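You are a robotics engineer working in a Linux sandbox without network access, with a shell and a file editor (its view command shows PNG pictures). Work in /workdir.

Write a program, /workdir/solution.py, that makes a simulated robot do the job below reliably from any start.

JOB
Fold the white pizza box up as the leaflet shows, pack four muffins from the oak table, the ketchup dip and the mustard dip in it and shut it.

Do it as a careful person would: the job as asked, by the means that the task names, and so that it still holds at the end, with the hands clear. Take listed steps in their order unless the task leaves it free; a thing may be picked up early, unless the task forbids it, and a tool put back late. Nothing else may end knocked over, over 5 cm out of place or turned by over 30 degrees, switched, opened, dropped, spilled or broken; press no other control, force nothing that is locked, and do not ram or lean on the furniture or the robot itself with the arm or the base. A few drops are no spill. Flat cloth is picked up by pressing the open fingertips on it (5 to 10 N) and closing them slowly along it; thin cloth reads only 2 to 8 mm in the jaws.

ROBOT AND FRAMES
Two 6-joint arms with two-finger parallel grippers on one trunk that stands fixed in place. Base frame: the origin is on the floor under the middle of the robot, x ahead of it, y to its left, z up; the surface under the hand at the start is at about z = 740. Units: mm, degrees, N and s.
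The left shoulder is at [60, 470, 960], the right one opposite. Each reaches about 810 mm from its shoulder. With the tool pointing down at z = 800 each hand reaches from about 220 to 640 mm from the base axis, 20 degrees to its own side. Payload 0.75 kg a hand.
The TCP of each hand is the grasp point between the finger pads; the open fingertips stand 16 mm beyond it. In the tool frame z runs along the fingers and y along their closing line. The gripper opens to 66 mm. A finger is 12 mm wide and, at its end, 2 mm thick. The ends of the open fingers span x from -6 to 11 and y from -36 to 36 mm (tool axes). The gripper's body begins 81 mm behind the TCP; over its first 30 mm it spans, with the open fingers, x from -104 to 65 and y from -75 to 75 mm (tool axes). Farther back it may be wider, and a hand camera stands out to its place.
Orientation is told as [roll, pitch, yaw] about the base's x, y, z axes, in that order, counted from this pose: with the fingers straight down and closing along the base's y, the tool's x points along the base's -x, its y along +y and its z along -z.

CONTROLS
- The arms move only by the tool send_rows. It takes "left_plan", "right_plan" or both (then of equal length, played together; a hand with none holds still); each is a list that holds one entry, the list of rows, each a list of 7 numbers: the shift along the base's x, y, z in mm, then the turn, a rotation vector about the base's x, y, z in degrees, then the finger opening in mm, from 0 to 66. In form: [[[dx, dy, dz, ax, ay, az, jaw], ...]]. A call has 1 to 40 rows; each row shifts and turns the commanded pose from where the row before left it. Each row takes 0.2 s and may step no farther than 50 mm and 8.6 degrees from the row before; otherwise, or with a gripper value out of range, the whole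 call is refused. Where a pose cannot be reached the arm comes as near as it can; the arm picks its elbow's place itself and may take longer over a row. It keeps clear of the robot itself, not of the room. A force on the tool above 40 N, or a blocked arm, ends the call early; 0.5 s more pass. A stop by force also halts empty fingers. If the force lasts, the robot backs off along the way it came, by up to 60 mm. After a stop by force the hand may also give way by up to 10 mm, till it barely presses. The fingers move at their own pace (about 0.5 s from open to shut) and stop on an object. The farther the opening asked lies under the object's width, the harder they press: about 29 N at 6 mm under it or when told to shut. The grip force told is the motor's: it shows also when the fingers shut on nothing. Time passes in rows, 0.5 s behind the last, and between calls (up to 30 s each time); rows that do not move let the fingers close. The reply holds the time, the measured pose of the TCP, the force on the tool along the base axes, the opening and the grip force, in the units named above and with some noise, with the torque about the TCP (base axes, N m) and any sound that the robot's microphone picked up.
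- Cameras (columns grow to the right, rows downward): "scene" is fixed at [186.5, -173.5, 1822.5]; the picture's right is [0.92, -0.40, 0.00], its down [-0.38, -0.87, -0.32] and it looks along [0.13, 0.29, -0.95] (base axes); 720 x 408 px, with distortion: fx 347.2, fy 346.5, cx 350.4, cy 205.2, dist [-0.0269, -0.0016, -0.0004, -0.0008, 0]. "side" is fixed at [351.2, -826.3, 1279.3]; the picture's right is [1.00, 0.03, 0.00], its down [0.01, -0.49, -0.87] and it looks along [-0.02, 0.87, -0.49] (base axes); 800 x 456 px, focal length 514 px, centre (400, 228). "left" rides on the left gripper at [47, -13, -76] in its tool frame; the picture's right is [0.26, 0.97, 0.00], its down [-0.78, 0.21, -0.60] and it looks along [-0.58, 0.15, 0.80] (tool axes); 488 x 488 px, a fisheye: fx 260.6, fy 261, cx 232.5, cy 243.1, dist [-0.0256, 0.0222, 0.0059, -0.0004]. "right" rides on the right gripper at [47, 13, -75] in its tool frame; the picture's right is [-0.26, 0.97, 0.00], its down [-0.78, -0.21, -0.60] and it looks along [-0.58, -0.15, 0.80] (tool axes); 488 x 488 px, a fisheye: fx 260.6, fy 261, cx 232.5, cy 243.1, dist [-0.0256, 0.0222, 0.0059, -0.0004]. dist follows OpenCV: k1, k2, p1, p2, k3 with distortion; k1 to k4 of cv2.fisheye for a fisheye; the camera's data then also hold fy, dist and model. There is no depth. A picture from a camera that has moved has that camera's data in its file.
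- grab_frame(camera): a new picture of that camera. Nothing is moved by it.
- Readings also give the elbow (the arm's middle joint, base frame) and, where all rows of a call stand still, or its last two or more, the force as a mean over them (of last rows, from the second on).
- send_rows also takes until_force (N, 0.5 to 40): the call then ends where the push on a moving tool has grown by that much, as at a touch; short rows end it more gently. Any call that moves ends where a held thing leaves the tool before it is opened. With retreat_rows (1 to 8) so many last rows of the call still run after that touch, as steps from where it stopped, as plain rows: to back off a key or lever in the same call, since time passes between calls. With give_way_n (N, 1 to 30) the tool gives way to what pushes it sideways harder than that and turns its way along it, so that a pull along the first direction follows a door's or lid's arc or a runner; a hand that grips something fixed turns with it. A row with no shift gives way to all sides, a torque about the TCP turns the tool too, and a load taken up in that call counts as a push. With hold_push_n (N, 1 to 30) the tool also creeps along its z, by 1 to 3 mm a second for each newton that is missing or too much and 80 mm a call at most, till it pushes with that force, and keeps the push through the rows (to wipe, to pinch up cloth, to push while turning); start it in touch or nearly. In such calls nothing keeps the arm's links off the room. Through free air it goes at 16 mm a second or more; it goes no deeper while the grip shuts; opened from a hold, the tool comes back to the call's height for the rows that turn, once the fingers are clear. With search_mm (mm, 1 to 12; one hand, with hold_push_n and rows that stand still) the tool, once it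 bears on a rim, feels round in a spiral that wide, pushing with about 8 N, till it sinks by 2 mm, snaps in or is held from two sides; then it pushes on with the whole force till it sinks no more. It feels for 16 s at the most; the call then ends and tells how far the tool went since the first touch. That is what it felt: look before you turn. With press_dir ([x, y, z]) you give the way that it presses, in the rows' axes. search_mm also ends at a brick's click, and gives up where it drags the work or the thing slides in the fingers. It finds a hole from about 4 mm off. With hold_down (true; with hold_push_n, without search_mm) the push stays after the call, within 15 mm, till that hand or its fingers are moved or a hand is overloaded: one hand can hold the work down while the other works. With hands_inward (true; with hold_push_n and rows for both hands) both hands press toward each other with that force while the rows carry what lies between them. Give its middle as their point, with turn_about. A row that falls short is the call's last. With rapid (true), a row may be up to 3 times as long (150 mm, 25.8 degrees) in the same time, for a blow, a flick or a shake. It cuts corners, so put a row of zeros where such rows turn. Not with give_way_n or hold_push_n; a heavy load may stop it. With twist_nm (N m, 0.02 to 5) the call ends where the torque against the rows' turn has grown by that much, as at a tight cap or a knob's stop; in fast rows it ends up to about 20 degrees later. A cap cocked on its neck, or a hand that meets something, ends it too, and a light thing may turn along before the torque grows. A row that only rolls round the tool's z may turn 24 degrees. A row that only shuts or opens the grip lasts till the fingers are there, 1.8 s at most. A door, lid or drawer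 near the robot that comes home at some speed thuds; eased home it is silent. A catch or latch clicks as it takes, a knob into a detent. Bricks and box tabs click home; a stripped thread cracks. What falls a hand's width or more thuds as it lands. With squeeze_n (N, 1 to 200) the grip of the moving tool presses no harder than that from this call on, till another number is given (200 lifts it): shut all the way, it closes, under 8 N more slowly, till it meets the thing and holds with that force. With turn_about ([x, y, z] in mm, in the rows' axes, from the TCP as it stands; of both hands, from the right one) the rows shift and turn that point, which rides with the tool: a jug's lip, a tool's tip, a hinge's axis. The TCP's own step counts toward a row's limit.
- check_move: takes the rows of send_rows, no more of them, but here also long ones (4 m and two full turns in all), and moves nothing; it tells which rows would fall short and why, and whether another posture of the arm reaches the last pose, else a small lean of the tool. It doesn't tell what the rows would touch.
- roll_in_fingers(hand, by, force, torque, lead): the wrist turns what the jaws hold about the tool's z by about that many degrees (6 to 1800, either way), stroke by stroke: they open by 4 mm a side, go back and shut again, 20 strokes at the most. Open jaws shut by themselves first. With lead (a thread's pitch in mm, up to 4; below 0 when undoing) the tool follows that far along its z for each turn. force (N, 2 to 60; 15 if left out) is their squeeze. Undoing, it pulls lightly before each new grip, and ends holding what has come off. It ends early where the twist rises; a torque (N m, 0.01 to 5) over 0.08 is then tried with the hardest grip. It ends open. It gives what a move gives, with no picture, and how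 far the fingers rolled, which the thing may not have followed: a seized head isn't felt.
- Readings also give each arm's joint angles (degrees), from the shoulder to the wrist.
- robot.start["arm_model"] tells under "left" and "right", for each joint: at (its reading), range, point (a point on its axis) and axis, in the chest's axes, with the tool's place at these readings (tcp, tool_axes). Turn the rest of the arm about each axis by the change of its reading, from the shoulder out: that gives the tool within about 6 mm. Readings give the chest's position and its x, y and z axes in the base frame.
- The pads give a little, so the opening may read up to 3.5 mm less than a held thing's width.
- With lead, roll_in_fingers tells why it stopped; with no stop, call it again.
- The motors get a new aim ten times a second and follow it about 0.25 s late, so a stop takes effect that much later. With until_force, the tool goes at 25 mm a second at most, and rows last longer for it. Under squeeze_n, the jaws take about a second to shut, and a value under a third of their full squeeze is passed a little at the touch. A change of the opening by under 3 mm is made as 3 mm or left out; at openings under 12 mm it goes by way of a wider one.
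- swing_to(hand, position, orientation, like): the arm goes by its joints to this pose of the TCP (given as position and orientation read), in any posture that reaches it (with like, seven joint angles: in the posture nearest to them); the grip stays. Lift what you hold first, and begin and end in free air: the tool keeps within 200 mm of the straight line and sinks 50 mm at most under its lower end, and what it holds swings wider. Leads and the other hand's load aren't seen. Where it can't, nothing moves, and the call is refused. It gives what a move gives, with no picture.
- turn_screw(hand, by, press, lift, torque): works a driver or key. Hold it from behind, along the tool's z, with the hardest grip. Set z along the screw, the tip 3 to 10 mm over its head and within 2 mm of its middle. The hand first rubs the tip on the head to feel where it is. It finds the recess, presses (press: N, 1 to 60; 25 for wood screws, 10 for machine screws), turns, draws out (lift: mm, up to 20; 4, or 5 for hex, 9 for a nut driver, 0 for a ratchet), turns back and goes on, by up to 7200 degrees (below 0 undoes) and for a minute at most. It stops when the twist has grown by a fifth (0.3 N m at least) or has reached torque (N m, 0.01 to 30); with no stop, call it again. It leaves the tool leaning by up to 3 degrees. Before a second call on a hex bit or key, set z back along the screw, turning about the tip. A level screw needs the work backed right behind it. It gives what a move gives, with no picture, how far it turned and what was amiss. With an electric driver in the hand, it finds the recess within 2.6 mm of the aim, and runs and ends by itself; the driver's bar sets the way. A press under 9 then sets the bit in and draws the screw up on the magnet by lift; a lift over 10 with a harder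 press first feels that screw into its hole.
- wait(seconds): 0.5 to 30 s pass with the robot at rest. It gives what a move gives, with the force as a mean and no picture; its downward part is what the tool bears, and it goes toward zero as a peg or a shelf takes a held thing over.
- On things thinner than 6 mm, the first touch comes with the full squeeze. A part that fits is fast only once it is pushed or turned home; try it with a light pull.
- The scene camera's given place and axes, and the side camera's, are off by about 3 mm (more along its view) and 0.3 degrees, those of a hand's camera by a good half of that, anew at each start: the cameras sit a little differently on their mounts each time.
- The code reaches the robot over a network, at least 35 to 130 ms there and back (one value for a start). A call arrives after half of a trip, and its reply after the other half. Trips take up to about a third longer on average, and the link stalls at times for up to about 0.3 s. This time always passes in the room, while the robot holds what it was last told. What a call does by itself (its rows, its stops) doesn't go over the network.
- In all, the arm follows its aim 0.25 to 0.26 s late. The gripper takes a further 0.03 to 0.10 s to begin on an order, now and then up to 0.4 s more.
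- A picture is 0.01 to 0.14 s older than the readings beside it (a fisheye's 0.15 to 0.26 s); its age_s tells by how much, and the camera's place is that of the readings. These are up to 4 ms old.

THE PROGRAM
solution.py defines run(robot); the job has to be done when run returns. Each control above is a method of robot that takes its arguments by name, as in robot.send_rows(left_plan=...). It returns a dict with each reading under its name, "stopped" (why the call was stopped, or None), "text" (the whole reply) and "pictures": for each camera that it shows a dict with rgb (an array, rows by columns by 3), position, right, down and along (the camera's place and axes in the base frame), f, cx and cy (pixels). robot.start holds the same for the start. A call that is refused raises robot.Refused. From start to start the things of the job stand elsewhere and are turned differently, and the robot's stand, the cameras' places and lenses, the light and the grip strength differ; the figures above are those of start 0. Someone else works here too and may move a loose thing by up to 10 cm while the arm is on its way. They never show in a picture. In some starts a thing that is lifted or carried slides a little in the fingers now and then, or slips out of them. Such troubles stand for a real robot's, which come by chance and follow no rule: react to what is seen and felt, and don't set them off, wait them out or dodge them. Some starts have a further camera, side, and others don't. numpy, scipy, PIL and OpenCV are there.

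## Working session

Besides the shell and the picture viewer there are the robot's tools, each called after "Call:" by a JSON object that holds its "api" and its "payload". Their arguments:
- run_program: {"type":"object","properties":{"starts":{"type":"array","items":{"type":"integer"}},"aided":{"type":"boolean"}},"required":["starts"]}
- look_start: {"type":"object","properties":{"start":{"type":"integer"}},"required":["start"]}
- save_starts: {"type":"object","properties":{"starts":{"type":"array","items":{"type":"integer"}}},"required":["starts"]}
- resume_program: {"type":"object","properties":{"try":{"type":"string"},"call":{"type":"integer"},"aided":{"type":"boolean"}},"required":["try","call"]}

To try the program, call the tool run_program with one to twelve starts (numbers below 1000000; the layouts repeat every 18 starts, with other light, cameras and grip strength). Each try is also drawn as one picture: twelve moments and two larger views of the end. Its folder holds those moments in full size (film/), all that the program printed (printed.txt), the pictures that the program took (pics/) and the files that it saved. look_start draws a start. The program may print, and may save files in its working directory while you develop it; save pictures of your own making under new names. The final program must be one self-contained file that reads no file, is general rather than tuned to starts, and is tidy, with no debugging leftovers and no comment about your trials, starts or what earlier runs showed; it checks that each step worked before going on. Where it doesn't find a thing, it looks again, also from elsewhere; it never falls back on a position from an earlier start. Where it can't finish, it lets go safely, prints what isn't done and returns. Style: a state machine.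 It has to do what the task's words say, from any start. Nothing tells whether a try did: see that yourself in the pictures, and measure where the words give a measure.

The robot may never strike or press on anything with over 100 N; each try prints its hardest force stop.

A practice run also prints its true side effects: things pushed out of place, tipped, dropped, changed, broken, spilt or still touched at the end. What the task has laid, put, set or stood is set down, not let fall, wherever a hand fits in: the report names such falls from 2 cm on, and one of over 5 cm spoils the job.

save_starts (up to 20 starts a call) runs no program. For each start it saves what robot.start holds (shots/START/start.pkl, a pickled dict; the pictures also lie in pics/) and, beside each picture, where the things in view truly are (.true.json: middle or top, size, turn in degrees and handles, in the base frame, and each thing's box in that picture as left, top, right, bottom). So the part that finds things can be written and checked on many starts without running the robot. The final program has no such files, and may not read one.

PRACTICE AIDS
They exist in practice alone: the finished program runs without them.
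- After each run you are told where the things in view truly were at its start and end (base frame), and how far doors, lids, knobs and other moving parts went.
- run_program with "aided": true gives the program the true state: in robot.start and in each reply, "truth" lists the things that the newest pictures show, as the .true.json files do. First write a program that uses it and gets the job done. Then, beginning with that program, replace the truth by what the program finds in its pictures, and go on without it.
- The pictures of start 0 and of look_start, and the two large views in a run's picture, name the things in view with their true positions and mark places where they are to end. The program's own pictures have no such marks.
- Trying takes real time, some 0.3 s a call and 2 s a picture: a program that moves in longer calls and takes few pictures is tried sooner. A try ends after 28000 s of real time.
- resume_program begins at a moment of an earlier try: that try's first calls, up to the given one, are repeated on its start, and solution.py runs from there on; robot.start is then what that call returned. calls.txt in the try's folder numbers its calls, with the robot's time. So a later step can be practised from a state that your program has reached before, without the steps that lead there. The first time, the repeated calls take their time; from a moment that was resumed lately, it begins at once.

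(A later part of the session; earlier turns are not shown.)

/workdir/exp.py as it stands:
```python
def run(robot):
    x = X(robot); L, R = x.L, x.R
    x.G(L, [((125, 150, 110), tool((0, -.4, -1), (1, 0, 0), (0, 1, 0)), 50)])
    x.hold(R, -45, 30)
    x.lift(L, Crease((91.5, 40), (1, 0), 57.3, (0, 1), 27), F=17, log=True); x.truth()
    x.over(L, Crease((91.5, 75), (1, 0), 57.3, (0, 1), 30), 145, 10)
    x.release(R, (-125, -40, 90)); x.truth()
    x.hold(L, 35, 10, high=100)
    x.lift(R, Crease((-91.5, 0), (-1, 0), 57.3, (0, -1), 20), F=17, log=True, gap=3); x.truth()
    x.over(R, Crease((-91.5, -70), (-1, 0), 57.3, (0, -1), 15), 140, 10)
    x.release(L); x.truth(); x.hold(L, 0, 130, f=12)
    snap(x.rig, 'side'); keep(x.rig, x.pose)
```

```bash
cd /workdir; ls; wc -l src/*; cat mk.sh last.sh
```

```text
__pycache__
base.py
exp.py
fit1.py
fit2.py
fit3.py
fit4.py
fit5.py
fit6.py
fit7.py
fit8.py
geo.py
kin.py
last.sh
mk.sh
mock.py
mont.py
pics
plan.py
runs
shots
solution.py
src
start0
t.py
t_blank.py
tmp
  252 src/a_core.py
  199 src/b_blank.py
  110 src/c_rig.py
   34 src/d_fold.py
   60 src/x_dev.py
   43 src/y_exp.py
  698 total
#!/bin/bash
# mk.sh exp.py [state.pkl]
cd /workdir; cat src/[a-w]_*.py src/[xy]_*.py $1 > solution.py
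[ -n "$2" ] && echo "STATE = '$(base64 -w0 $2)'" >> solution.py
python3 -m py_compile solution.py
#!/bin/bash
cd /workdir; d=$(ls -d runs/* | tail -1); echo $d; grep -v ^err $d/log.txt | sed 's/  */ /g; s/\. / /g; s/\[ /[/g' ; tail -1 $d/calls.txt
```

```bash
cd /workdir; cat src/a_core.py src/c_rig.py src/d_fold.py
```

```text
import numpy as np
import cv2
from scipy.ndimage import gaussian_filter1d, map_coordinates
from scipy.optimize import least_squares
from scipy.spatial.transform import Rotation

TABLE = 740.0
CARD = 3.0
FLOOR = TABLE + CARD


class Failed(Exception):
    """A step that cannot be finished."""


# ---------------------------------------------------------------- geometry

def vec(*a):
    return np.array(a, float)


def unit(v):
    v = np.asarray(v, float)
    return v / np.linalg.norm(v, axis=-1, keepdims=True)


def sind(a):
    return np.sin(np.radians(a))


def cosd(a):
    return np.cos(np.radians(a))


def atand(y, x):
    return np.degrees(np.arctan2(y, x))


def rx(a):
    return np.array([[1, 0, 0], [0, cosd(a), -sind(a)], [0, sind(a), cosd(a)]])


def ry(a):
    return np.array([[cosd(a), 0, sind(a)], [0, 1, 0], [-sind(a), 0, cosd(a)]])


def rz(a):
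    return np.array([[cosd(a), -sind(a), 0], [sind(a), cosd(a), 0], [0, 0, 1]])


def turn(v):
    return cv2.Rodrigues(np.radians(np.asarray(v, float)))[0]


def turn_of(R):
    return Rotation.from_matrix(R).as_rotvec(degrees=True)


DOWN = np.diag([-1.0, 1.0, -1.0])


# -------------------------------------------------------------------- arms

HANDS = ("left", "right")
TIP = vec(4.5, 0, 15.5)                       # middle of the fingertips' ends, tool frame
JOINT_LOW = vec(-172, -100, 12, -172, 6, -172)
JOINT_HIGH = vec(172, 68, 170, 172, 122, 172)
STIFFNESS = vec(150, 250, 230, 60, 150, 30)    # N m per radian
CAL_SIGMA = vec(*[0.5] * 3, *[2.0] * 3, *[0.25] * 3, *[5.0] * 3, *[0.25] * 3, *[1.8] * 3)


class Arm:
    """One arm: its kinematics, its calibration and the command it was last given.

    Poses are those of the fingertips' middle. `cal` holds the joints' zero
    errors, the turn and shift of the arm's foot, and those of the camera's mount.
    """

    def __init__(self, name, start):
        self.name = name
        self.sign = -1 if name == "left" else 1
        self.shoulder = vec(60, -470 * self.sign, 960)
        self.cal = np.zeros(18)
        self.jaw = 66.0
        camera = start["pictures"][name]
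        self.read(start)
        self.mount_R = self.read_R.T @ camera_axes(camera)
        self.mount_p = vec(47.05, 12.3 * self.sign, -75.45) - TIP
        self.restart()

    def read(self, reply):
        angles = reply[self.name + "_orientation"]
        self.read_R = Rotation.from_euler("xyz", angles, degrees=True).as_matrix() @ DOWN
        self.read_p = np.array(reply[self.name + "_position"]) + self.read_R @ TIP
        q = np.array(reply[self.name + "_joint angles"], float)[[0, 1, 3, 4, 5, 6]]
        fine = self.solve(self.read_p, self.read_R)
        self.q = fine if fine is not None and np.abs(fine - q).max() < 3 else q
        self.width = reply[self.name + "_width"]
        self.force = np.array(reply[self.name + "_force"])

    def restart(self):
        """Take the command to be where the arm is, as at the start and after a stop."""
        self.cmd = (self.read_p, self.read_R)
        self.aim = self.q.copy()
        self.bias, self.slack, self.strain, self.push = np.zeros(6), np.zeros(6), np.zeros(6), np.zeros(3)

    def links(self, q):
        upper = rz(self.sign * q[0]) @ ry(q[1])
        elbow = self.shoulder + upper @ vec(60, 0, 300)
        fore = upper @ ry(q[2])
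        wrist = elbow + 300 * fore[:, 2]
        R = fore @ rz(self.sign * q[3]) @ ry(q[4]) @ rz(self.sign * q[5])
        return elbow, wrist, wrist + R @ (TIP + vec(0, 0, 200)), R

    def solve(self, p, R):
        w = p - R @ (TIP + vec(0, 0, 200)) - self.shoulder
        reach, upper, crook = np.linalg.norm(w), np.hypot(60, 300), atand(60, 300)
        if not 50 < reach < upper + 300:
            return None
        heading = atand(w[1], w[0])
        lift = np.degrees(np.arccos((upper ** 2 + reach ** 2 - 300 ** 2) / (2 * upper * reach)))
        bend = np.degrees(np.arccos((reach ** 2 - upper ** 2 - 300 ** 2) / (600 * upper)))
        q2, q3 = atand(np.hypot(w[0], w[1]), w[2]) - lift - crook, bend + crook
        M = (rz(heading) @ ry(q2 + q3)).T @ R
        return vec(self.sign * heading, q2, q3, self.sign * atand(M[1, 2], M[0, 2]),
                   np.degrees(np.arccos(np.clip(M[2, 2], -1, 1))), self.sign * atand(M[2, 1], -M[2, 0]))

    def pose(self, q=None, cal=None):
        """The true pose at these joint readings."""
        cal = self.cal if cal is None else cal
        p, R = self.links((self.q if q is None else q) + cal[:6])[2:]
        foot = turn(cal[6:9])
        return self.shoulder + foot @ (p - self.shoulder) + cal[9:12], foot @ R

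    def joints(self, p, R):
        """The joint readings for a true pose, or None out of reach."""
        foot = turn(self.cal[6:9])
        q = self.solve(self.shoulder + foot.T @ (p - self.cal[9:12] - self.shoulder), foot.T @ R)
        if q is None:
            return None
        q = q - self.cal[:6]
        return q if (q > JOINT_LOW).all() and (q < JOINT_HIGH).all() else None

    def camera(self, q, cal=None):
        cal = self.cal if cal is None else cal
        p, R = self.pose(q, cal)
        return R @ turn(cal[12:15]) @ self.mount_R, p + R @ (self.mount_p + cal[15:18])

    def torque(self, q, force):
        """The joint torques with which the fingertips exert this force."""
        tip = self.links(q)[2]
        return np.array([(self.links(q + 0.01 * d)[2] - tip) @ force for d in np.eye(6)]) / np.radians(10)

    def lead(self, q):
        """How far the command must lie ahead of the joints to beat their friction and sag, and to push."""
        lever = np.hypot(*(self.links(q)[1] - self.shoulder)[:2]) / 400
        band = vec(0.17, 0.46 + 0.65 * lever, 0.44, 0.15, 0.2, 0.17)
        return band * self.slack + vec(0, -1.27 * lever, -0.3, 0, 0, 0) + self.bias + self.strain

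    def row(self, aim, jaw, push):
        """The row that takes the joints to `aim`, where the fingertips exert the force `push`."""
        strain = np.degrees(self.torque(aim, push) / STIFFNESS) if push.any() else np.zeros(6)
        self.slack = np.clip(self.slack + (aim - self.aim + 0.5 * (strain - self.strain)) / 0.15, -1, 1)
        self.bias *= np.exp(-np.abs(aim - self.aim).max() / 15)
        self.aim, self.jaw, self.push, self.strain = aim, jaw, push, strain
        p, R = self.links(aim + self.lead(aim))[2:]
        step = np.r_[(p - R @ TIP) - (self.cmd[0] - self.cmd[1] @ TIP), turn_of(R @ self.cmd[1].T)]
        self.cmd = (p, R)
        return np.r_[step, jaw]


# ----------------------------------------------------------------- cameras

def camera_axes(picture):
    return Rotation.from_matrix(np.array([picture["right"], picture["down"], picture["along"]]).T).as_matrix()


class View:
    """A picture with the camera's model and pose."""

    def __init__(self, picture, arm=None):
        self.arm = arm
        self.rgb = cv2.GaussianBlur(np.asarray(picture["rgb"], np.float32), (0, 0), 0.7)
        self.R, self.p = camera_axes(picture), np.array(picture["position"], float)
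        self.focal = vec(picture["f"], picture.get("fy", picture["f"]))
        self.centre = vec(picture["cx"], picture["cy"])
        self.dist = np.r_[picture.get("dist", []), np.zeros(5)]
        self.fisheye = picture.get("model") == "fisheye"
        self.clear = np.ones(self.rgb.shape[:2], np.float32)
        if arm:
            R = self.R @ arm.mount_R.T
            q = arm.solve(self.p - R @ arm.mount_p, R)
            self.q = q if q is not None and np.abs(q - arm.q).max() < 5 else arm.q
            self.width = arm.width
            self.place()
            self.mask_hand()

    def place(self, cal=None):
        self.R, self.p = self.arm.camera(self.q, cal)

    def mask_hand(self):
        """Blank out the hand's own fingers and body, and the fisheye's dark corners."""
        h, w = self.clear.shape
        y, x = np.mgrid[:h, :w]
        self.clear[np.hypot(x - self.centre[0], y - self.centre[1]) > 1.08 * self.focal[0]] = 0
        self.clear[int(self.centre[1] + 0.72 * self.focal[1]):] = 0
        for side in (1, -1):
            for part in finger_parts(self.width, side):
                a, b = np.triu_indices(len(part), 1)
                t = np.linspace(0, 1, 8)[:, None, None]
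                points = (part[a] * t + part[b] * (1 - t)).reshape(-1, 3)
                uv = self.project(points, self.arm.mount_R, self.arm.mount_p + self.arm.cal[15:18])
                hull = cv2.convexHull(uv.round().astype(np.int32))
                cv2.fillConvexPoly(self.clear, hull, 0)
                cv2.polylines(self.clear, [hull], True, 0, 14)

    def project(self, P, R=None, p=None):
        Q = (np.asarray(P, float) - (self.p if p is None else p)) @ (self.R if R is None else R)
        k = self.dist
        if self.fisheye:
            r = np.hypot(Q[..., 0], Q[..., 1]) + 1e-9
            t = np.arctan2(r, Q[..., 2])
            t2 = np.minimum(t * t, 2.5)
            xy = Q[..., :2] * (t * (1 + t2 * (k[0] + t2 * (k[1] + t2 * (k[2] + t2 * k[3])))) / r)[..., None]
        else:
            x, y = np.moveaxis(Q[..., :2] / np.maximum(Q[..., 2:], 1e-3), -1, 0)
            r2 = np.minimum(x * x + y * y, 3)
            s = 1 + r2 * (k[0] + r2 * (k[1] + r2 * k[4]))
            xy = np.stack([x * s + 2 * k[2] * x * y + k[3] * (r2 + 2 * x * x),
                           y * s + k[2] * (r2 + 2 * y * y) + 2 * k[3] * x * y], -1)
        return xy * self.focal + self.centre

    def sample(self, uv):
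        """Colours at these pixels, and whether each shows the room."""
        flat = np.clip(uv, -1e4, 1e4).reshape(-1, uv.shape[-2], 2).astype(np.float32)
        rgb = cv2.remap(self.rgb, flat, None, cv2.INTER_LINEAR)
        clear = cv2.remap(self.clear, flat, None, cv2.INTER_LINEAR) > 0.99
        return rgb.reshape(*uv.shape[:-1], 3), clear.reshape(uv.shape[:-1])

    def plan(self, xs, ys, z):
        """The picture as a map of the level z: rows go along x, columns along y."""
        X, Y = np.meshgrid(xs, ys, indexing="ij")
        return self.sample(self.project(np.stack([X, Y, np.full(X.shape, z)], -1)))


def finger_parts(width, side):
    """Convex pieces of one finger, in the fingertip frame."""
    y = width / 2
    blade = [(-5, y - 0.5, 0), (5, y - 0.5, 0), (-5, y + 1.5, 0), (5, y + 1.5, 0), (-30, y + 5, -70),
             (26, y + 5, -70), (-30, y + 26, -70), (26, y + 26, -70), (-26, y + 26, -58), (22, y + 26, -58)]
    block = [(x, y + d, z) for x in (-30, 26) for d in (4, 26) for z in (-68, -94)]
    return [np.array(part, float) * (1, side, 1) for part in (blade, block)]


# ------------------------------------------------------------------ motion

def frame(pointing, closing):
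    """The tool's axes with the fingers along `pointing` and the jaws' line near `closing`."""
    z = unit(pointing)
    x = unit(np.cross(closing, z))
    return np.stack([x, np.cross(z, x), z], 1)


def leaning(heading, tilt):
    """The direction `tilt` degrees off straight down, toward `heading`."""
    return vec(sind(tilt) * cosd(heading), sind(tilt) * sind(heading), -cosd(tilt))


class Rig:
    """Both arms and the cameras, behind the robot's calls."""

    def __init__(self, robot):
        self.robot = robot
        self.left, self.right = self.arms = [Arm(name, robot.start) for name in HANDS]
        self.scene_pose = None

    def look(self, arm=None):
        name = arm.name if arm else "scene"
        view = View(self.robot.grab_frame(camera=name)["pictures"][name], arm)
        if not arm and self.scene_pose:
            view.R, view.p = self.scene_pose
        return view

    def play(self, aims, **options):
        """Send joint aims, {arm: [(joints, jaw), ...]}, as rows. Returns why it stopped early, if it did."""
        rows = {arm: [] for arm in aims}
        for step in zip(*aims.values()):
            steps = [arm.row(*aim) for arm, aim in zip(aims, step)]
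            parts = int(max(max(np.linalg.norm(s[:3]) / 48, np.linalg.norm(s[3:6]) / 8.3) for s in steps)) + 1
            for arm, s in zip(aims, steps):
                rows[arm] += [[float(v) for v in (*(s[:6] / parts), s[6])]] * parts
        for k in range(0, len(next(iter(rows.values()))), 40):
            reply = self.robot.send_rows(**{a.name + "_plan": [r[k:k + 40]] for a, r in rows.items()}, **options)
            self.note(reply)
            if reply["stopped"]:
                for arm in aims:
                    arm.restart()
                return reply["stopped"]
        return None

    def note(self, reply):
        self.reply = reply
        for arm in self.arms:
            arm.read(reply)

    def swing(self, arm, p, R):
        """Go to a pose given outright, so that the command is known exactly from here on."""
        arm.restart()
        arm.aim = arm.joints(p, R)
        p, R = arm.cmd = arm.links(arm.aim + arm.lead(arm.aim))[2:]
        self.note(self.robot.swing_to(hand=arm.name, position=(p - R @ TIP).tolist(),
                                      orientation=Rotation.from_matrix(R @ DOWN).as_euler("xyz", degrees=True).tolist(),
                                      like=np.insert(arm.aim, 2, 0).tolist()))

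    def wait(self, seconds):
        self.note(self.robot.wait(seconds=seconds))

    def move(self, paths, speed=100.0, **options):
        """Take the fingertips in straight lines through poses: {arm: [(point, axes, jaw[, push]), ...]}."""
        aims = {arm: [] for arm in paths}
        last = {arm: (arm.aim, arm.jaw, arm.push) for arm in paths}
        for keys in zip(*paths.values()):
            goals, count = {}, 1
            for arm, (p, R, jaw, *push) in zip(paths, keys):
                q = arm.joints(p, R)
                if q is None:
                    raise Failed(f"the {arm.name} hand cannot reach {np.round(p)}")
                goals[arm] = (q, jaw, vec(*push[0]) if push else np.zeros(3))
                way = np.linalg.norm(p - arm.pose(last[arm][0])[0]) / (0.2 * speed)
                count = max(count, way, np.abs(q - last[arm][0]).max() / min(7.0, 2 + 0.04 * speed),
                            np.linalg.norm(goals[arm][2] - last[arm][2]) / 4)
            for arm in paths:
                (qa, ja, fa), (qb, jb, fb) = last[arm], goals[arm]
                for t in np.linspace(0, 1, int(np.ceil(count)) + 1)[1:]:
                    aims[arm].append((self.between(arm, qa, qb, t), ja + t * (jb - ja), fa + t * (fb - fa)))
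            last = goals
        return self.play(aims, **options)

    @staticmethod
    def between(arm, qa, qb, t):
        """Joints part of the way along a straight line, with the wrist rolling evenly."""
        q = qa + t * (qb - qa)
        (pa, Ra), (pb, Rb) = arm.pose(qa), arm.pose(qb)
        for _ in range(2):
            R = frame(Ra[:, 2] + t * (Rb[:, 2] - Ra[:, 2]), arm.pose(q)[1][:, 1])
            straight = arm.joints(pa + t * (pb - pa), R)
            if straight is None:
                break
            q = np.r_[straight[:5], q[5]]
        return q

    def settle(self, *arms, tolerance=1.0, tries=3):
        """In free air, learn what the joints lack of their aim and make it good."""
        for _ in range(tries):
            off = [a for a in arms if np.linalg.norm(a.pose()[0] - a.pose(a.aim)[0]) > tolerance]
            if not off:
                break
            for arm in off:
                lack = arm.aim - arm.q
                arm.bias += np.clip(lack, -3, 3) * np.where(lack * arm.slack < 0, 0.7, 0.9)
                arm.slack = np.where(np.abs(lack) > 0.12, np.sign(lack), arm.slack)
            self.play({arm: [(arm.aim, arm.jaw, arm.push)] * 2 for arm in off})


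# ----------------------------------------------------------------- folding

UP = vec(0, 0, 1)
TOUCH = 1.0                                    # the pads touch this far ahead of the fingertips


def tool(pointing, closing, camera):
    """The tool's axes as `frame` gives them, with the hand's camera on the side toward `camera`."""
    R = frame(pointing, closing)
    return R if R[:, 0] @ camera > 0 else R @ rz(180)


class Crease:
    """A level crease as one hand works it: a point on it, the way out to the panel's free edge and how far that is,
    and the way along it toward which the hand leans."""

    def __init__(self, point, out, depth, side, lean):
        self.point, self.out, self.depth, self.side, self.lean = vec(*point, 0), vec(*out, 0), depth, vec(*side, 0), lean

    def pad(self, r, z, tilt, jaw, inward=0.0, upward=0.0):
        """The pose with the low corner of the outer finger's pad r out from the crease and z above the card."""
        out, up = self.out * cosd(tilt) - UP * sind(tilt), UP * cosd(tilt) + self.out * sind(tilt)
        R = tool(-up * cosd(self.lean) - self.side * sind(self.lean), out, self.side)
        p = self.point + r * self.out + (z + TOUCH) * UP - out * jaw / 2 + up * 5.5 * sind(self.lean)
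        return p, R, jaw, upward * UP - inward * self.out

    def at(self, angle, tilt, jaw, force):
        """The pose in which that pad holds the panel up at this angle."""
        slope = max(angle, 90 - tilt)
        r = self.depth * cosd(angle) + 1.5 * sind(angle) - 11 * cosd(slope)
        z = self.depth * sind(angle) - 1.5 * cosd(angle) - 11 * sind(slope) - 1.5
        return self.pad(r, max(z, -1.5), tilt, jaw, force * sind(slope), force * cosd(slope))
```

```bash
cd /workdir; cat src/b_blank.py src/x_dev.py src/y_exp.py; cat mock.py
```

```text
# --------------------------------------------------------------- the blank

# Box frame: origin in the middle of the bottom's upper face, y toward the front
# wall, z up. The outline runs along the +x half from the front to the lid's flap.
OUTLINE = [(0, 215.9), (33, 215.9), (33, 218.9), (67, 218.9), (67, 215.9), (86.1, 215.9), (88.9, 160.3),
           (88.9, 153.6), (96, 153.6), (136.7, 153.6), (146.8, 133.4), (146.8, 93.6), (148.8, 93.6),
           (148.8, -93.6), (146.8, -93.6), (146.8, -133.4), (136.7, -153.6), (98, -153.6), (93, -157),
           (98, -162.6), (106, -168), (118, -182), (136, -213.6), (136, -310.8), (88, -329.7), (87, -337),
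           (82.2, -337), (70.6, -384.8), (0, -384.8)]
SLITS = [((94, 150), (94, 96)), ((93.5, -96), (93.5, -150)), ((33, 90.4), (67, 90.4))]


def edge_samples(segments, step=4.0):
    """Points along both mirror images of the segments, with the outward normals."""
    points, normals = [], []
    for a, b in np.array(segments, float):
        length = np.linalg.norm(b - a)
        d = (b - a) / length
        for t in np.linspace(2.5, length - 2.5, int(length / step)) if length > 8 else ():
            for s in (1, -1):
                points.append((s * (a + d * t)[0], (a + d * t)[1], 0))
                normals.append((-s * d[1], d[0], 0))
    return np.array(points), np.array(normals)


RIM_P, RIM_N = edge_samples(list(zip(OUTLINE, OUTLINE[1:])))
SLIT_P, SLIT_N = edge_samples(SLITS)
BLANK_P, BLANK_N = np.r_[RIM_P, SLIT_P], np.r_[RIM_N, SLIT_N]
BLANK_SLIT = np.arange(len(BLANK_P)) >= len(RIM_P)


def place(pose, P):
    """Box-frame points in the base frame; pose is (x, y, heading)."""
    return np.asarray(P, float) @ rz(pose[2]).T + vec(pose[0], pose[1], FLOOR)


def paleness(rgb):
    return (rgb[..., 2] + 4) / (rgb[..., 0] + 4)


def find_edges(view, P, N, slit, reach):
    """Search along each point's normal for the card's edge, or for a dark slit.

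    Returns which points found one, where in the picture, and the normals there.
    """
    uv = view.project(P)
    along = view.project(P + np.cross(N, (0, 0, 1))) - uv
    normal = unit(along[:, ::-1] * (1, -1) + 1e-9)
    normal *= np.sign(((view.project(P + N) - uv) * normal).sum(1))[:, None]
    s = np.arange(-reach - 5, reach + 5.01, 0.5)
    rgb, clear = view.sample(uv[:, None] + s[:, None] * normal[:, None])
    blue, pale = rgb[..., 2], paleness(rgb)
    wide = gaussian_filter1d(blue, 2.0, axis=1)

    def at(a, shift):
        return a[:, 10 + shift:len(s) - 10 + shift]

    step = at(blue, -2) - at(blue, 2)
    is_step = at(clear, -6) & at(clear, 6) & (at(pale, -6) > at(pale, 6) + 0.14) & (at(pale, -6) > 0.6)
    dip = np.minimum(at(blue, -10), at(blue, 10)) - at(wide, 0)
    is_dip = at(clear, -10) & at(clear, 10) & (at(pale, -10) > 0.66) & (at(pale, 10) > 0.66)
    slit = slit[:, None]
    score = np.where(slit, dip * is_dip, step * is_step) / (at(blue, -6) + 20)
    peak = np.where(slit, -at(wide, 0), step)
    best, rows = score.argmax(1), np.arange(len(P))
    found = (score[rows, best] > 0.1) & (best > 0) & (best < score.shape[1] - 1)
    best = np.clip(best, 1, score.shape[1] - 2)
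    y0, y1, y2 = (peak[rows, best + k] for k in (-1, 0, 1))
    fine = np.clip(0.5 * (y0 - y2) / np.minimum(y0 - 2 * y1 + y2, -1e-3), -1, 1)
    return found, uv + (s[10 + best] + 0.5 * fine)[:, None] * normal, normal


def robust_step(residual, x, sigma, prior, prior_sigma, rounds=3):
    """Gauss-Newton rounds on pixel residuals with a Cauchy loss and a Gaussian prior."""
    W = np.diag(1 / np.asarray(prior_sigma, float) ** 2)
    for _ in range(rounds):
        e = residual(x)
        J = np.stack([(residual(x + d * 0.01) - e) / 0.01 for d in np.eye(len(x))], 1)
        w = 1 / (sigma ** 2 + e ** 2)
        x = x - np.linalg.solve(J.T @ (w[:, None] * J) + W, J.T @ (w * e) + W @ (x - prior))
    return x


def search_blank(view):
    """Match the flat blank's shape over the whole table. Returns its pose and the match's share."""
    cell = 6.0
    xs, ys = np.arange(-200, 1000, cell), np.arange(-800, 800, cell)
    rgb, seen = view.plan(xs, ys, FLOOR)
    pale, light = paleness(rgb), rgb.max(-1)
    ahead = seen & (xs[:, None] > 220) & (xs[:, None] < 620) & (np.abs(ys) < 450)
    wood = ahead & (pale < np.percentile(pale[ahead], 40))
    card = np.clip((pale - np.median(pale[wood]) - 0.2) / 0.12, -1, 1)
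    card *= seen & (light > 0.7 * np.median(light[wood]))
    shape = np.array(OUTLINE + [(-x, y) for x, y in OUTLINE[::-1]])
    best = (-1.0, None)
    for heading in np.arange(-180, 180, 3.0):
        mask = np.zeros((111, 111), np.uint8)
        corners = (shape + (0, 84)) @ rz(heading)[:2, :2].T / cell + 55
        cv2.fillPoly(mask, [corners[:, ::-1].round().astype(np.int32)], 1)
        ring = cv2.dilate(mask, np.ones((7, 7), np.uint8)) - mask
        edge = mask - cv2.erode(mask, np.ones((7, 7), np.uint8))
        template = (mask / mask.sum() + edge / edge.sum() - ring / ring.sum()).astype(np.float32) / 3
        score = cv2.matchTemplate(card.astype(np.float32), template, cv2.TM_CCORR)
        _, top, _, (j, i) = cv2.minMaxLoc(score)
        if top > best[0]:
            best = (top, vec(*(vec(xs[i + 55], ys[j + 55]) + rz(heading)[:2, :2] @ (0, 84)), heading))
    return best[1], best[0]


def fit_flat(views, pose, use=None, reaches=(8, 5, 3, 2), spread=(30, 30, 10)):
    """Refine the box's pose on the edges of its parts that lie flat. Returns it and the points that fit."""
    use = np.ones(len(BLANK_P), bool) if use is None else use
    P, N, slit = BLANK_P[use], BLANK_N[use], BLANK_SLIT[use]
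    guess = pose
    for reach in reaches:
        hits = [find_edges(v, place(pose, P), N @ rz(pose[2]).T, slit, reach) for v in views]

        def residual(x):
            return np.concatenate([((v.project(place(x, P[ok])) - uv[ok]) * n[ok]).sum(1)
                                   for v, (ok, uv, n) in zip(views, hits)])

        pose = robust_step(residual, pose, max(0.4, reach / 5), guess, spread)
    return pose, int((np.abs(residual(pose)) < 1).sum())


# ------------------------------------------------------------- calibration

FINGER_EDGE = np.array([(-12.7, 2.7, -20), (-0.2, -0.7, 14.4), (9.6, -0.4, 15.0), (15.9, 17.0, -20)]) - TIP


def fit_mount(views):
    """How far the hand's camera sits off its given place, from the outline of the fingertips."""
    arm, shift = views[0].arm, np.zeros(3)
    P, T = [], []
    for side in (1, -1):
        corners = (FINGER_EDGE + (0, views[0].width / 2, 0)) * (1, side, 1)
        for k, ts in enumerate((np.linspace(0.08, 0.92, 12), np.linspace(0.2, 0.8, 6), np.linspace(0.08, 0.92, 12))):
            P += [corners[k] + (corners[k + 1] - corners[k]) * t for t in ts]
            T += [(corners[k + 1] - corners[k]) * side] * len(ts)
    P, T = np.array(P), np.array(T)
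    light = np.mean([v.rgb.max(2) for v in views], 0)

    def pixels(points, x):
        return views[0].project(points, arm.mount_R, arm.mount_p + x)

    for reach in (14, 8, 4, 2):
        uv = pixels(P, shift)
        normal = unit((pixels(P + 0.01 * T, shift) - uv)[:, ::-1] * (1, -1))
        normal *= np.sign((pixels(P[14] * (1, 0, 1), shift) - uv[14]) @ normal[14])
        s = np.arange(-reach - 1, reach + 1.01, 0.25)
        line = uv[:, None] + s[:, None] * normal[:, None]
        profile = map_coordinates(light, [line[..., 1], line[..., 0]], order=1)
        rise = profile[:, 8:] - profile[:, :-8]
        edge, ok = uv + s[4 + rise.argmax(1)][:, None] * normal, rise.max(1) > 15
        shift = robust_step(lambda x: ((pixels(P, x) - edge) * normal).sum(1) * ok,
                            shift, max(0.4, reach / 5), np.zeros(3), [2.0] * 3)
    return shift


def fit_camera(view, pose):
    """Move one hand camera's pose till the blank's edges fit. Returns the points that do."""
    P, N = place(pose, BLANK_P), BLANK_N @ rz(pose[2]).T
    R0, p0, x = view.R, view.p, np.zeros(6)
    for reach in (30, 20, 12, 8, 5, 3):
        ok, uv, n = find_edges(view, P, N, BLANK_SLIT, reach)

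        def residual(y):
            return ((view.project(P[ok], turn(y[:3]) @ R0, p0 + y[3:]) - uv[ok]) * n[ok]).sum(1)

        x = robust_step(residual, x, max(0.5, reach / 5), np.zeros(6), [2.5] * 3 + [8] * 3)
        view.R, view.p = turn(x[:3]) @ R0, p0 + x[3:]
    return int((np.abs(residual(x)) < 1).sum())


def calibrate(arms, views, pose):
    """Fit both arms' errors and the blank's pose to the hands' pictures of the flat blank.

    The views start from their own best camera poses. Returns the pose and each view's share of fitting points.
    """
    mounts = [fit_mount([v for v in views if v.arm is arm]) for arm in arms]
    prior = np.concatenate([np.r_[np.zeros(15), m] for m in mounts] + [pose])
    sigma = np.concatenate([np.r_[CAL_SIGMA[:15], [0.3] * 3] for _ in arms] + [vec(8, 8, 1)])
    x = np.concatenate([np.r_[arm.cal[:15], m] for arm, m in zip(arms, mounts)] + [pose])
    for reach, noise in ((3, 8.0), (6, 2.0), (4, 1.0), (3, 0.6), (2, 0.6)):
        hits = [find_edges(v, place(x[-3:], BLANK_P), BLANK_N @ rz(x[-1]).T, BLANK_SLIT, reach) for v in views]

        def residuals(y):
            cal = {arm: y[18 * k:18 * k + 18] for k, arm in enumerate(arms)}
            return [((v.project(place(y[-3:], BLANK_P[ok]), *v.arm.camera(v.q, cal[v.arm])) - uv[ok]) * n[ok]).sum(1)
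                    for v, (ok, uv, n) in zip(views, hits)]

        x = robust_step(lambda y: np.concatenate(residuals(y)), x, noise, prior, sigma / 3)
        for k, arm in enumerate(arms):
            arm.cal = x[18 * k:18 * k + 18]
        for v in views:
            v.place()
    return x[-3:], [float(np.mean(np.abs(e) < 1.5)) if len(e) else 0.0 for e in residuals(x)]


# ---- development helpers
import pickle
np.set_printoptions(precision=1, suppress=True, linewidth=200)
LOG = open('log.txt', 'w')
def say(*a): print(*a, file=LOG, flush=True)
def angles(reply):
    return {t['name'][16:]: t['now'] for t in reply.get('truth') or [] if 'now' in t and t['name'].startswith('white pizza')}
def boxtruth(reply):
    return [(t['centre'], t['yaw'], t['tilt']) for t in reply.get('truth') or [] if t['name'] == 'white pizza box']
def local(pose, p): return rz(pose[2]).T @ (p - vec(pose[0], pose[1], FLOOR))
def rep(rig, pose, tag, *arms):
    r = rig.reply
    say(tag, 't', r['time_s'], r['stopped'] or '', [l for l in r['text'].split('\n') if 'sound' in l or 'heard' in l] or '', {k: v for k, v in angles(r).items() if abs(v) > 0.5}, boxtruth(r))
    for a in arms: say('    ', a.name, 'aim', local(pose, a.pose(a.aim)[0]), 'at', local(pose, a.pose()[0]), 'w', a.width, 'F', a.force @ rz(pose[2]))
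def snap(rig, *cams):
    for c in cams: rig.reply = dict(rig.reply, truth=rig.robot.grab_frame(camera=c).get('truth'))
def keep(rig, pose): pickle.dump((pose, [dict(a.__dict__) for a in rig.arms]), open('state.pkl', 'wb'))
def restore(robot):
    import base64
    pose, ds = pickle.loads(base64.b64decode(STATE))
    rig = Rig.__new__(Rig); rig.robot = robot; rig.scene_pose = None
    rig.left, rig.right = rig.arms = [Arm.__new__(Arm) for d in ds]
    for a, d in zip(rig.arms, ds): a.strain = np.zeros(6); a.push = np.zeros(3); a.__dict__.update(d)
    rig.wait(0.5)
    return rig, pose
def setup(robot):
    rig = Rig(robot); L, R = rig.arms
    park = {a: (vec(300, -430 * a.sign, 930), DOWN, 66) for a in rig.arms}
    for a in rig.arms: rig.swing(a, *park[a][:2])
    v = rig.look(); pose = fit_flat([v], search_blank(v)[0])[0]
    views = []
    for a in rig.arms:
        y0 = 60 if a is L else -110
        for (x, y, z, dh, tilt, roll) in ((0, 0, 110, 0, 10, 0), (50, 30, 70, 30, 35, 40), (-50, 0, 80, -25, 35, -40), (-30, -30, 110, 10, 15, -85), (20, 0, 80, -10, 40, 0), (30, 20, 100, 0, 15, 85)):
            p = place(pose, (x, y0 - y * a.sign, z)); hd = atand(*(p - a.shoulder)[[1, 0]])
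            for extra in (0, 10, 20, 30):
                Rr = frame(leaning(hd + dh * a.sign, tilt + extra), rz(hd) @ (0, 1, 0)) @ rz(roll * a.sign)
                if a.joints(p, Rr) is not None: break
            else: continue
            rig.move({a: [(p, Rr, 66)] * 3}, speed=150); views.append(rig.look(a)); say('err', a.pose()[0] - a.pose(a.aim)[0], a.q - a.aim); fit_camera(views[-1], pose)
        rig.move({a: [park[a]]}, speed=200)
    pose, q = calibrate(rig.arms, views, pose); say('pose', pose, np.array(q)); say(L.cal, R.cal)
    return rig, pose
REC = []
_note = Rig.note
def _rec(self, reply):
    _note(self, reply)
    REC.append((reply['time_s'], [(a.cmd, a.q.copy(), np.r_[a.force, reply[a.name + '_ft_torque']]) for a in self.arms]))
Rig.note = _rec
def show(rig, pose, tag, *arms):
    r = rig.reply; B = rz(pose[2])
    say(tag, r['stopped'] or '', *[l for l in r['text'].split('\n') if 'sound' in l or 'heard' in l], {k: v for k, v in angles(r).items() if abs(v) > 0.7}, *[(local(pose, vec(*c) + (0, 0, 1)).round(0).tolist(), round((y - pose[2]) % 360 - 180), t) for c, y, t in boxtruth(r)])
    for a in arms:
        p, Rr = a.pose(); c = Rr[:, 1] * a.width / 2
        say('     ', a.name, 'aim', local(pose, a.pose(a.aim)[0]), '-y', local(pose, p - c), '+y', local(pose, p + c), 'w', a.width, 'f', r[a.name + '_finger_force'], 'F', a.force @ B)
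def go(rig, pose, paths, speed=100, **o):
    B = rz(pose[2])
    return rig.move({a: [(place(pose, k[0]), B @ k[1], k[2], B @ (k[3] if len(k) > 3 else np.zeros(3))) for k in ks] for a, ks in paths.items()}, speed, **o)
class X:
    def __init__(s, robot):
        s.rig, s.pose = restore(robot); s.L, s.R = s.rig.arms; s.up = {}
    def G(s, arm, keys, speed=100, tag=None, **o):
        r = go(s.rig, s.pose, {arm: keys}, speed, **o)
        if tag or r: show(s.rig, s.pose, tag, arm)
    def truth(s):
        for c, y, t in boxtruth(s.rig.reply): s.pose = vec(c[0] + 2.4, c[1] - 0.7, y % 360 - 180)
    def refit(s, *arms, use=None):
        if not s.rig.robot.__class__.__name__ == 'Mock':
            s.pose, n = fit_flat([s.rig.look(a) for a in arms], s.pose, use); say('fit', s.pose, n, boxtruth(s.rig.reply))
    def hold(s, arm, x, y, lean=27, f=25, jaw=50, high=90):
        T = tool(vec(0, arm.sign * sind(lean), -cosd(lean)), (1, 0, 0), (0, -arm.sign, 0)); z = 1.2 + 5.5 * sind(lean)
        s.G(arm, [((x, y, high), T, jaw), ((x, y, z + 6), T, jaw)], 150); s.G(arm, [((x, y, z), T, jaw), ((x, y, z), T, jaw, (0, 0, -f))], 20)
        s.up[arm] = [((x, y, z), T, jaw), ((x, y, high), T, jaw)]
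    def release(s, arm, to=None):
        s.G(arm, s.up[arm] + ([(to, *s.up[arm][0][1:])] if to else []), 120)
    def lift(s, arm, c, F=19, top=35, log=False, high=85, gap=7, press=28):
        d = c.depth; other = s.L if arm is s.R else s.R; h = s.up[other][0]
        def both(keys, speed, tag):
            go(s.rig, s.pose, {arm: keys, other: [(*h, -0.45 * k[3] * (1, 1, 0) - press * UP) for k in keys]}, speed)
            if tag: show(s.rig, s.pose, tag, arm, *([other] if log else []))
        s.G(arm, [c.pad(d + gap, high, 5, 50), c.pad(d + gap, 4, 5, 50)], 150)
        s.G(arm, [c.pad(d + gap, -3, 5, 50), c.pad(d + gap, -3, 5, 50, 0, -4)], 15)
        both([c.pad(d, -3, 5, 50, 3, -4), c.pad(d, -3, 5, 50, F, -5)], 15, log and 'in')
        both([c.pad(d * cosd(a), d * sind(a) - 3, 5, 50, F * cosd(a) + 3 * sind(a), min(a - 3, 3) * cosd(a) - F * sind(a)) for a in (1, 2, 4, 6, 8, 10, 12, 15, 18, 21, *range(25, top + 1, 5))], 30, 'lifted')
        both([c.pad(d * cosd(top), d * sind(top) - 8, 5, 50, 3), c.pad(d + 8, d * sind(top) - 12, 5, 50)], 40, log and 'free')
    def over(s, arm, c, top, tilt, force=3):
        s.G(arm, [c.pad(c.depth + 8, -1, tilt, 60)], 60)
        s.G(arm, [c.at(a, tilt, np.interp(a, (80, 100), (60, 30)), force) for a in range(10, top + 1, 5)], 50, 'over')
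        s.G(arm, [c.at(a, tilt, 30, 0) for a in range(top, 90, -10)] + [c.pad(22, 50, tilt, 50), c.pad(30, 90, tilt, 50)], 80, 'free')
    def ear(s, arm, sx, sy, top, side=70, lean=12):
        T = tool(vec(0, -sy * sind(lean), -cosd(lean)), (1, 0, 0), (0, sy, 0))
        def peg(x, y, z, jaw): return ((sx * (x + jaw / 2), sy * y, z), T, jaw)
        h = 91.5 + 50 * cosd(side)
        keys = [peg(h + 24, 133, 95, 10), peg(h + 24, 133, 33, 10)]
        s.G(arm, keys, 120)
        def arc(e): return peg(h - 8 * sind(e) - 42 * sind(e) + 10 * max(cosd(e), 0), 93.3 + 42 * cosd(e) + 8 * sind(e), 33, np.interp(e, (20, 70), (10, 66)))
        s.G(arm, [arc(e) for e in (0, 15, 30, 45)], 50, 'ear 45'); s.G(arm, [arc(e) for e in (60, 75, 90)], 50, 'ear 90')
        gap = 60 * sind(top) + 3; y = 93.3 + 50 * cosd(top)
        s.G(arm, [peg(48, 65, 33, 66)], 50, 'ear in')
        if top > 125: s.G(arm, [peg(100 - gap, y, 33, gap)], 40, 'ear pinch')
        s.G(arm, [peg(52, 68, 33, 66), peg(52, 90, 40, 66), peg(52, 100, 100, 66)], 80, 'free')
"""Dry run: python3 mock.py  (runs solution.py against ideal kinematics, reports clearances)."""
import sys, pickle, base64, os, numpy as np
from scipy.spatial import cKDTree
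from scipy.spatial.transform import Rotation
os.makedirs('tmp/mock', exist_ok=True); src = open('solution.py').read(); os.chdir('tmp/mock')
G = {}; exec(compile(src, 'solution.py', 'exec'), G); globals().update({k: v for k, v in G.items() if not k.startswith('__')})
def boxpts(lo, hi, d=8):
    g = np.stack(np.meshgrid(*[np.linspace(a, b, int((b - a) / d) + 2) for a, b in zip(lo, hi)]), -1).reshape(-1, 3)
    return g[((g == lo) | (g == hi)).any(1)]
def hand(width, sign):
    P = [boxpts((-33, -76, -108), (35, 76, -78)), boxpts((40, 13 * sign - 18, -100), (66, 13 * sign + 18, -72)), boxpts((-108, -23, -145), (-30, 23, -100)), boxpts((-30, -30, -230), (30, 30, -108))]
    P = [p - TIP for p in P]
    for s in (1, -1):
        for part in finger_parts(width, s):
            a, b = np.triu_indices(len(part), 1); t = np.linspace(0, 1, 12)[:, None, None]
            P.append((part[a] * t + part[b] * (1 - t)).reshape(-1, 3))
    return np.concatenate(P)
class Mock:
    class Refused(Exception): pass
    def __init__(s):
        s.pose0, ds = pickle.loads(base64.b64decode(G['STATE']))[:2]
        s.arms = {}
        for d in ds:
            a = Arm.__new__(Arm); a.__dict__.update(d); s.arms[a.name] = a
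        s.t = 0; s.n = 0; s.rig = None; s.worst = {}
    def reply(s):
        r = dict(time_s=s.t, stopped=None, text='', truth=[], pictures={})
        for a in s.rig.arms:
            p, R = a.links(a.aim)[2:]
            r.update({a.name + '_position': p - R @ TIP, a.name + '_orientation': Rotation.from_matrix(R @ DOWN).as_euler('xyz', degrees=True), a.name + '_joint angles': np.insert(a.aim, 2, 0), a.name + '_width': a.jaw, a.name + '_force': np.zeros(3), a.name + '_ft_torque': np.zeros(3), a.name + '_finger_force': 0})
        return r
    def send_rows(s, **k): s.t += 0.5 + 0.2 * len([v for n, v in k.items() if n.endswith('plan')][0][0]); s.n += 1; return s.reply()
    def swing_to(s, **k): s.t += 3; s.n += 1; return s.reply()
    def wait(s, seconds):
        s.rig = sys._getframe(1).f_locals['self']; s.t += seconds; s.n += 1; return s.reply()
    def grab_frame(s, camera): return dict(truth=[])
M = Mock()
_play = Rig.play
def play(rig, aims, **o):
    worst = dict(hands=999, table=999, platform=999); j5 = []
    for k in range(len(next(iter(aims.values())))):
        C = []
        for a in rig.arms:
            q, jaw = aims[a][k][:2] if a in aims else (a.aim, a.jaw)
            p, R = a.pose(q); e, w = a.links(q)[:2]
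            H = hand(jaw, a.sign); P = H @ R.T + p; C.append(P); j5.append(q[4])
            worst['table'] = min(worst['table'], P[H[:, 2] < -20, 2].min() - 740)
            worst['platform'] = min(worst['platform'], np.hypot(np.maximum(P[:, 0] - 145, 0), np.maximum(P[:, 2] - 830, 0)).min())
        worst['hands'] = min(worst['hands'], cKDTree(C[0]).query(C[1])[0].min())
    bad = {k: round(v, 1) for k, v in worst.items() if v < dict(hands=25, table=5, platform=15)[k]}
    if min(j5) < 12 or max(j5) > 116: bad['j5'] = (round(min(j5)), round(max(j5)))
    if bad: print('call', M.n, 'line', [f.f_lineno for f in (sys._getframe(i) for i in range(2, len(__import__('inspect').stack()) - 1))], bad)
    return _play(rig, aims, **o)
Rig.play = play
G['run'](M); print('ok', M.n, 'calls', round(M.t), 's')
```

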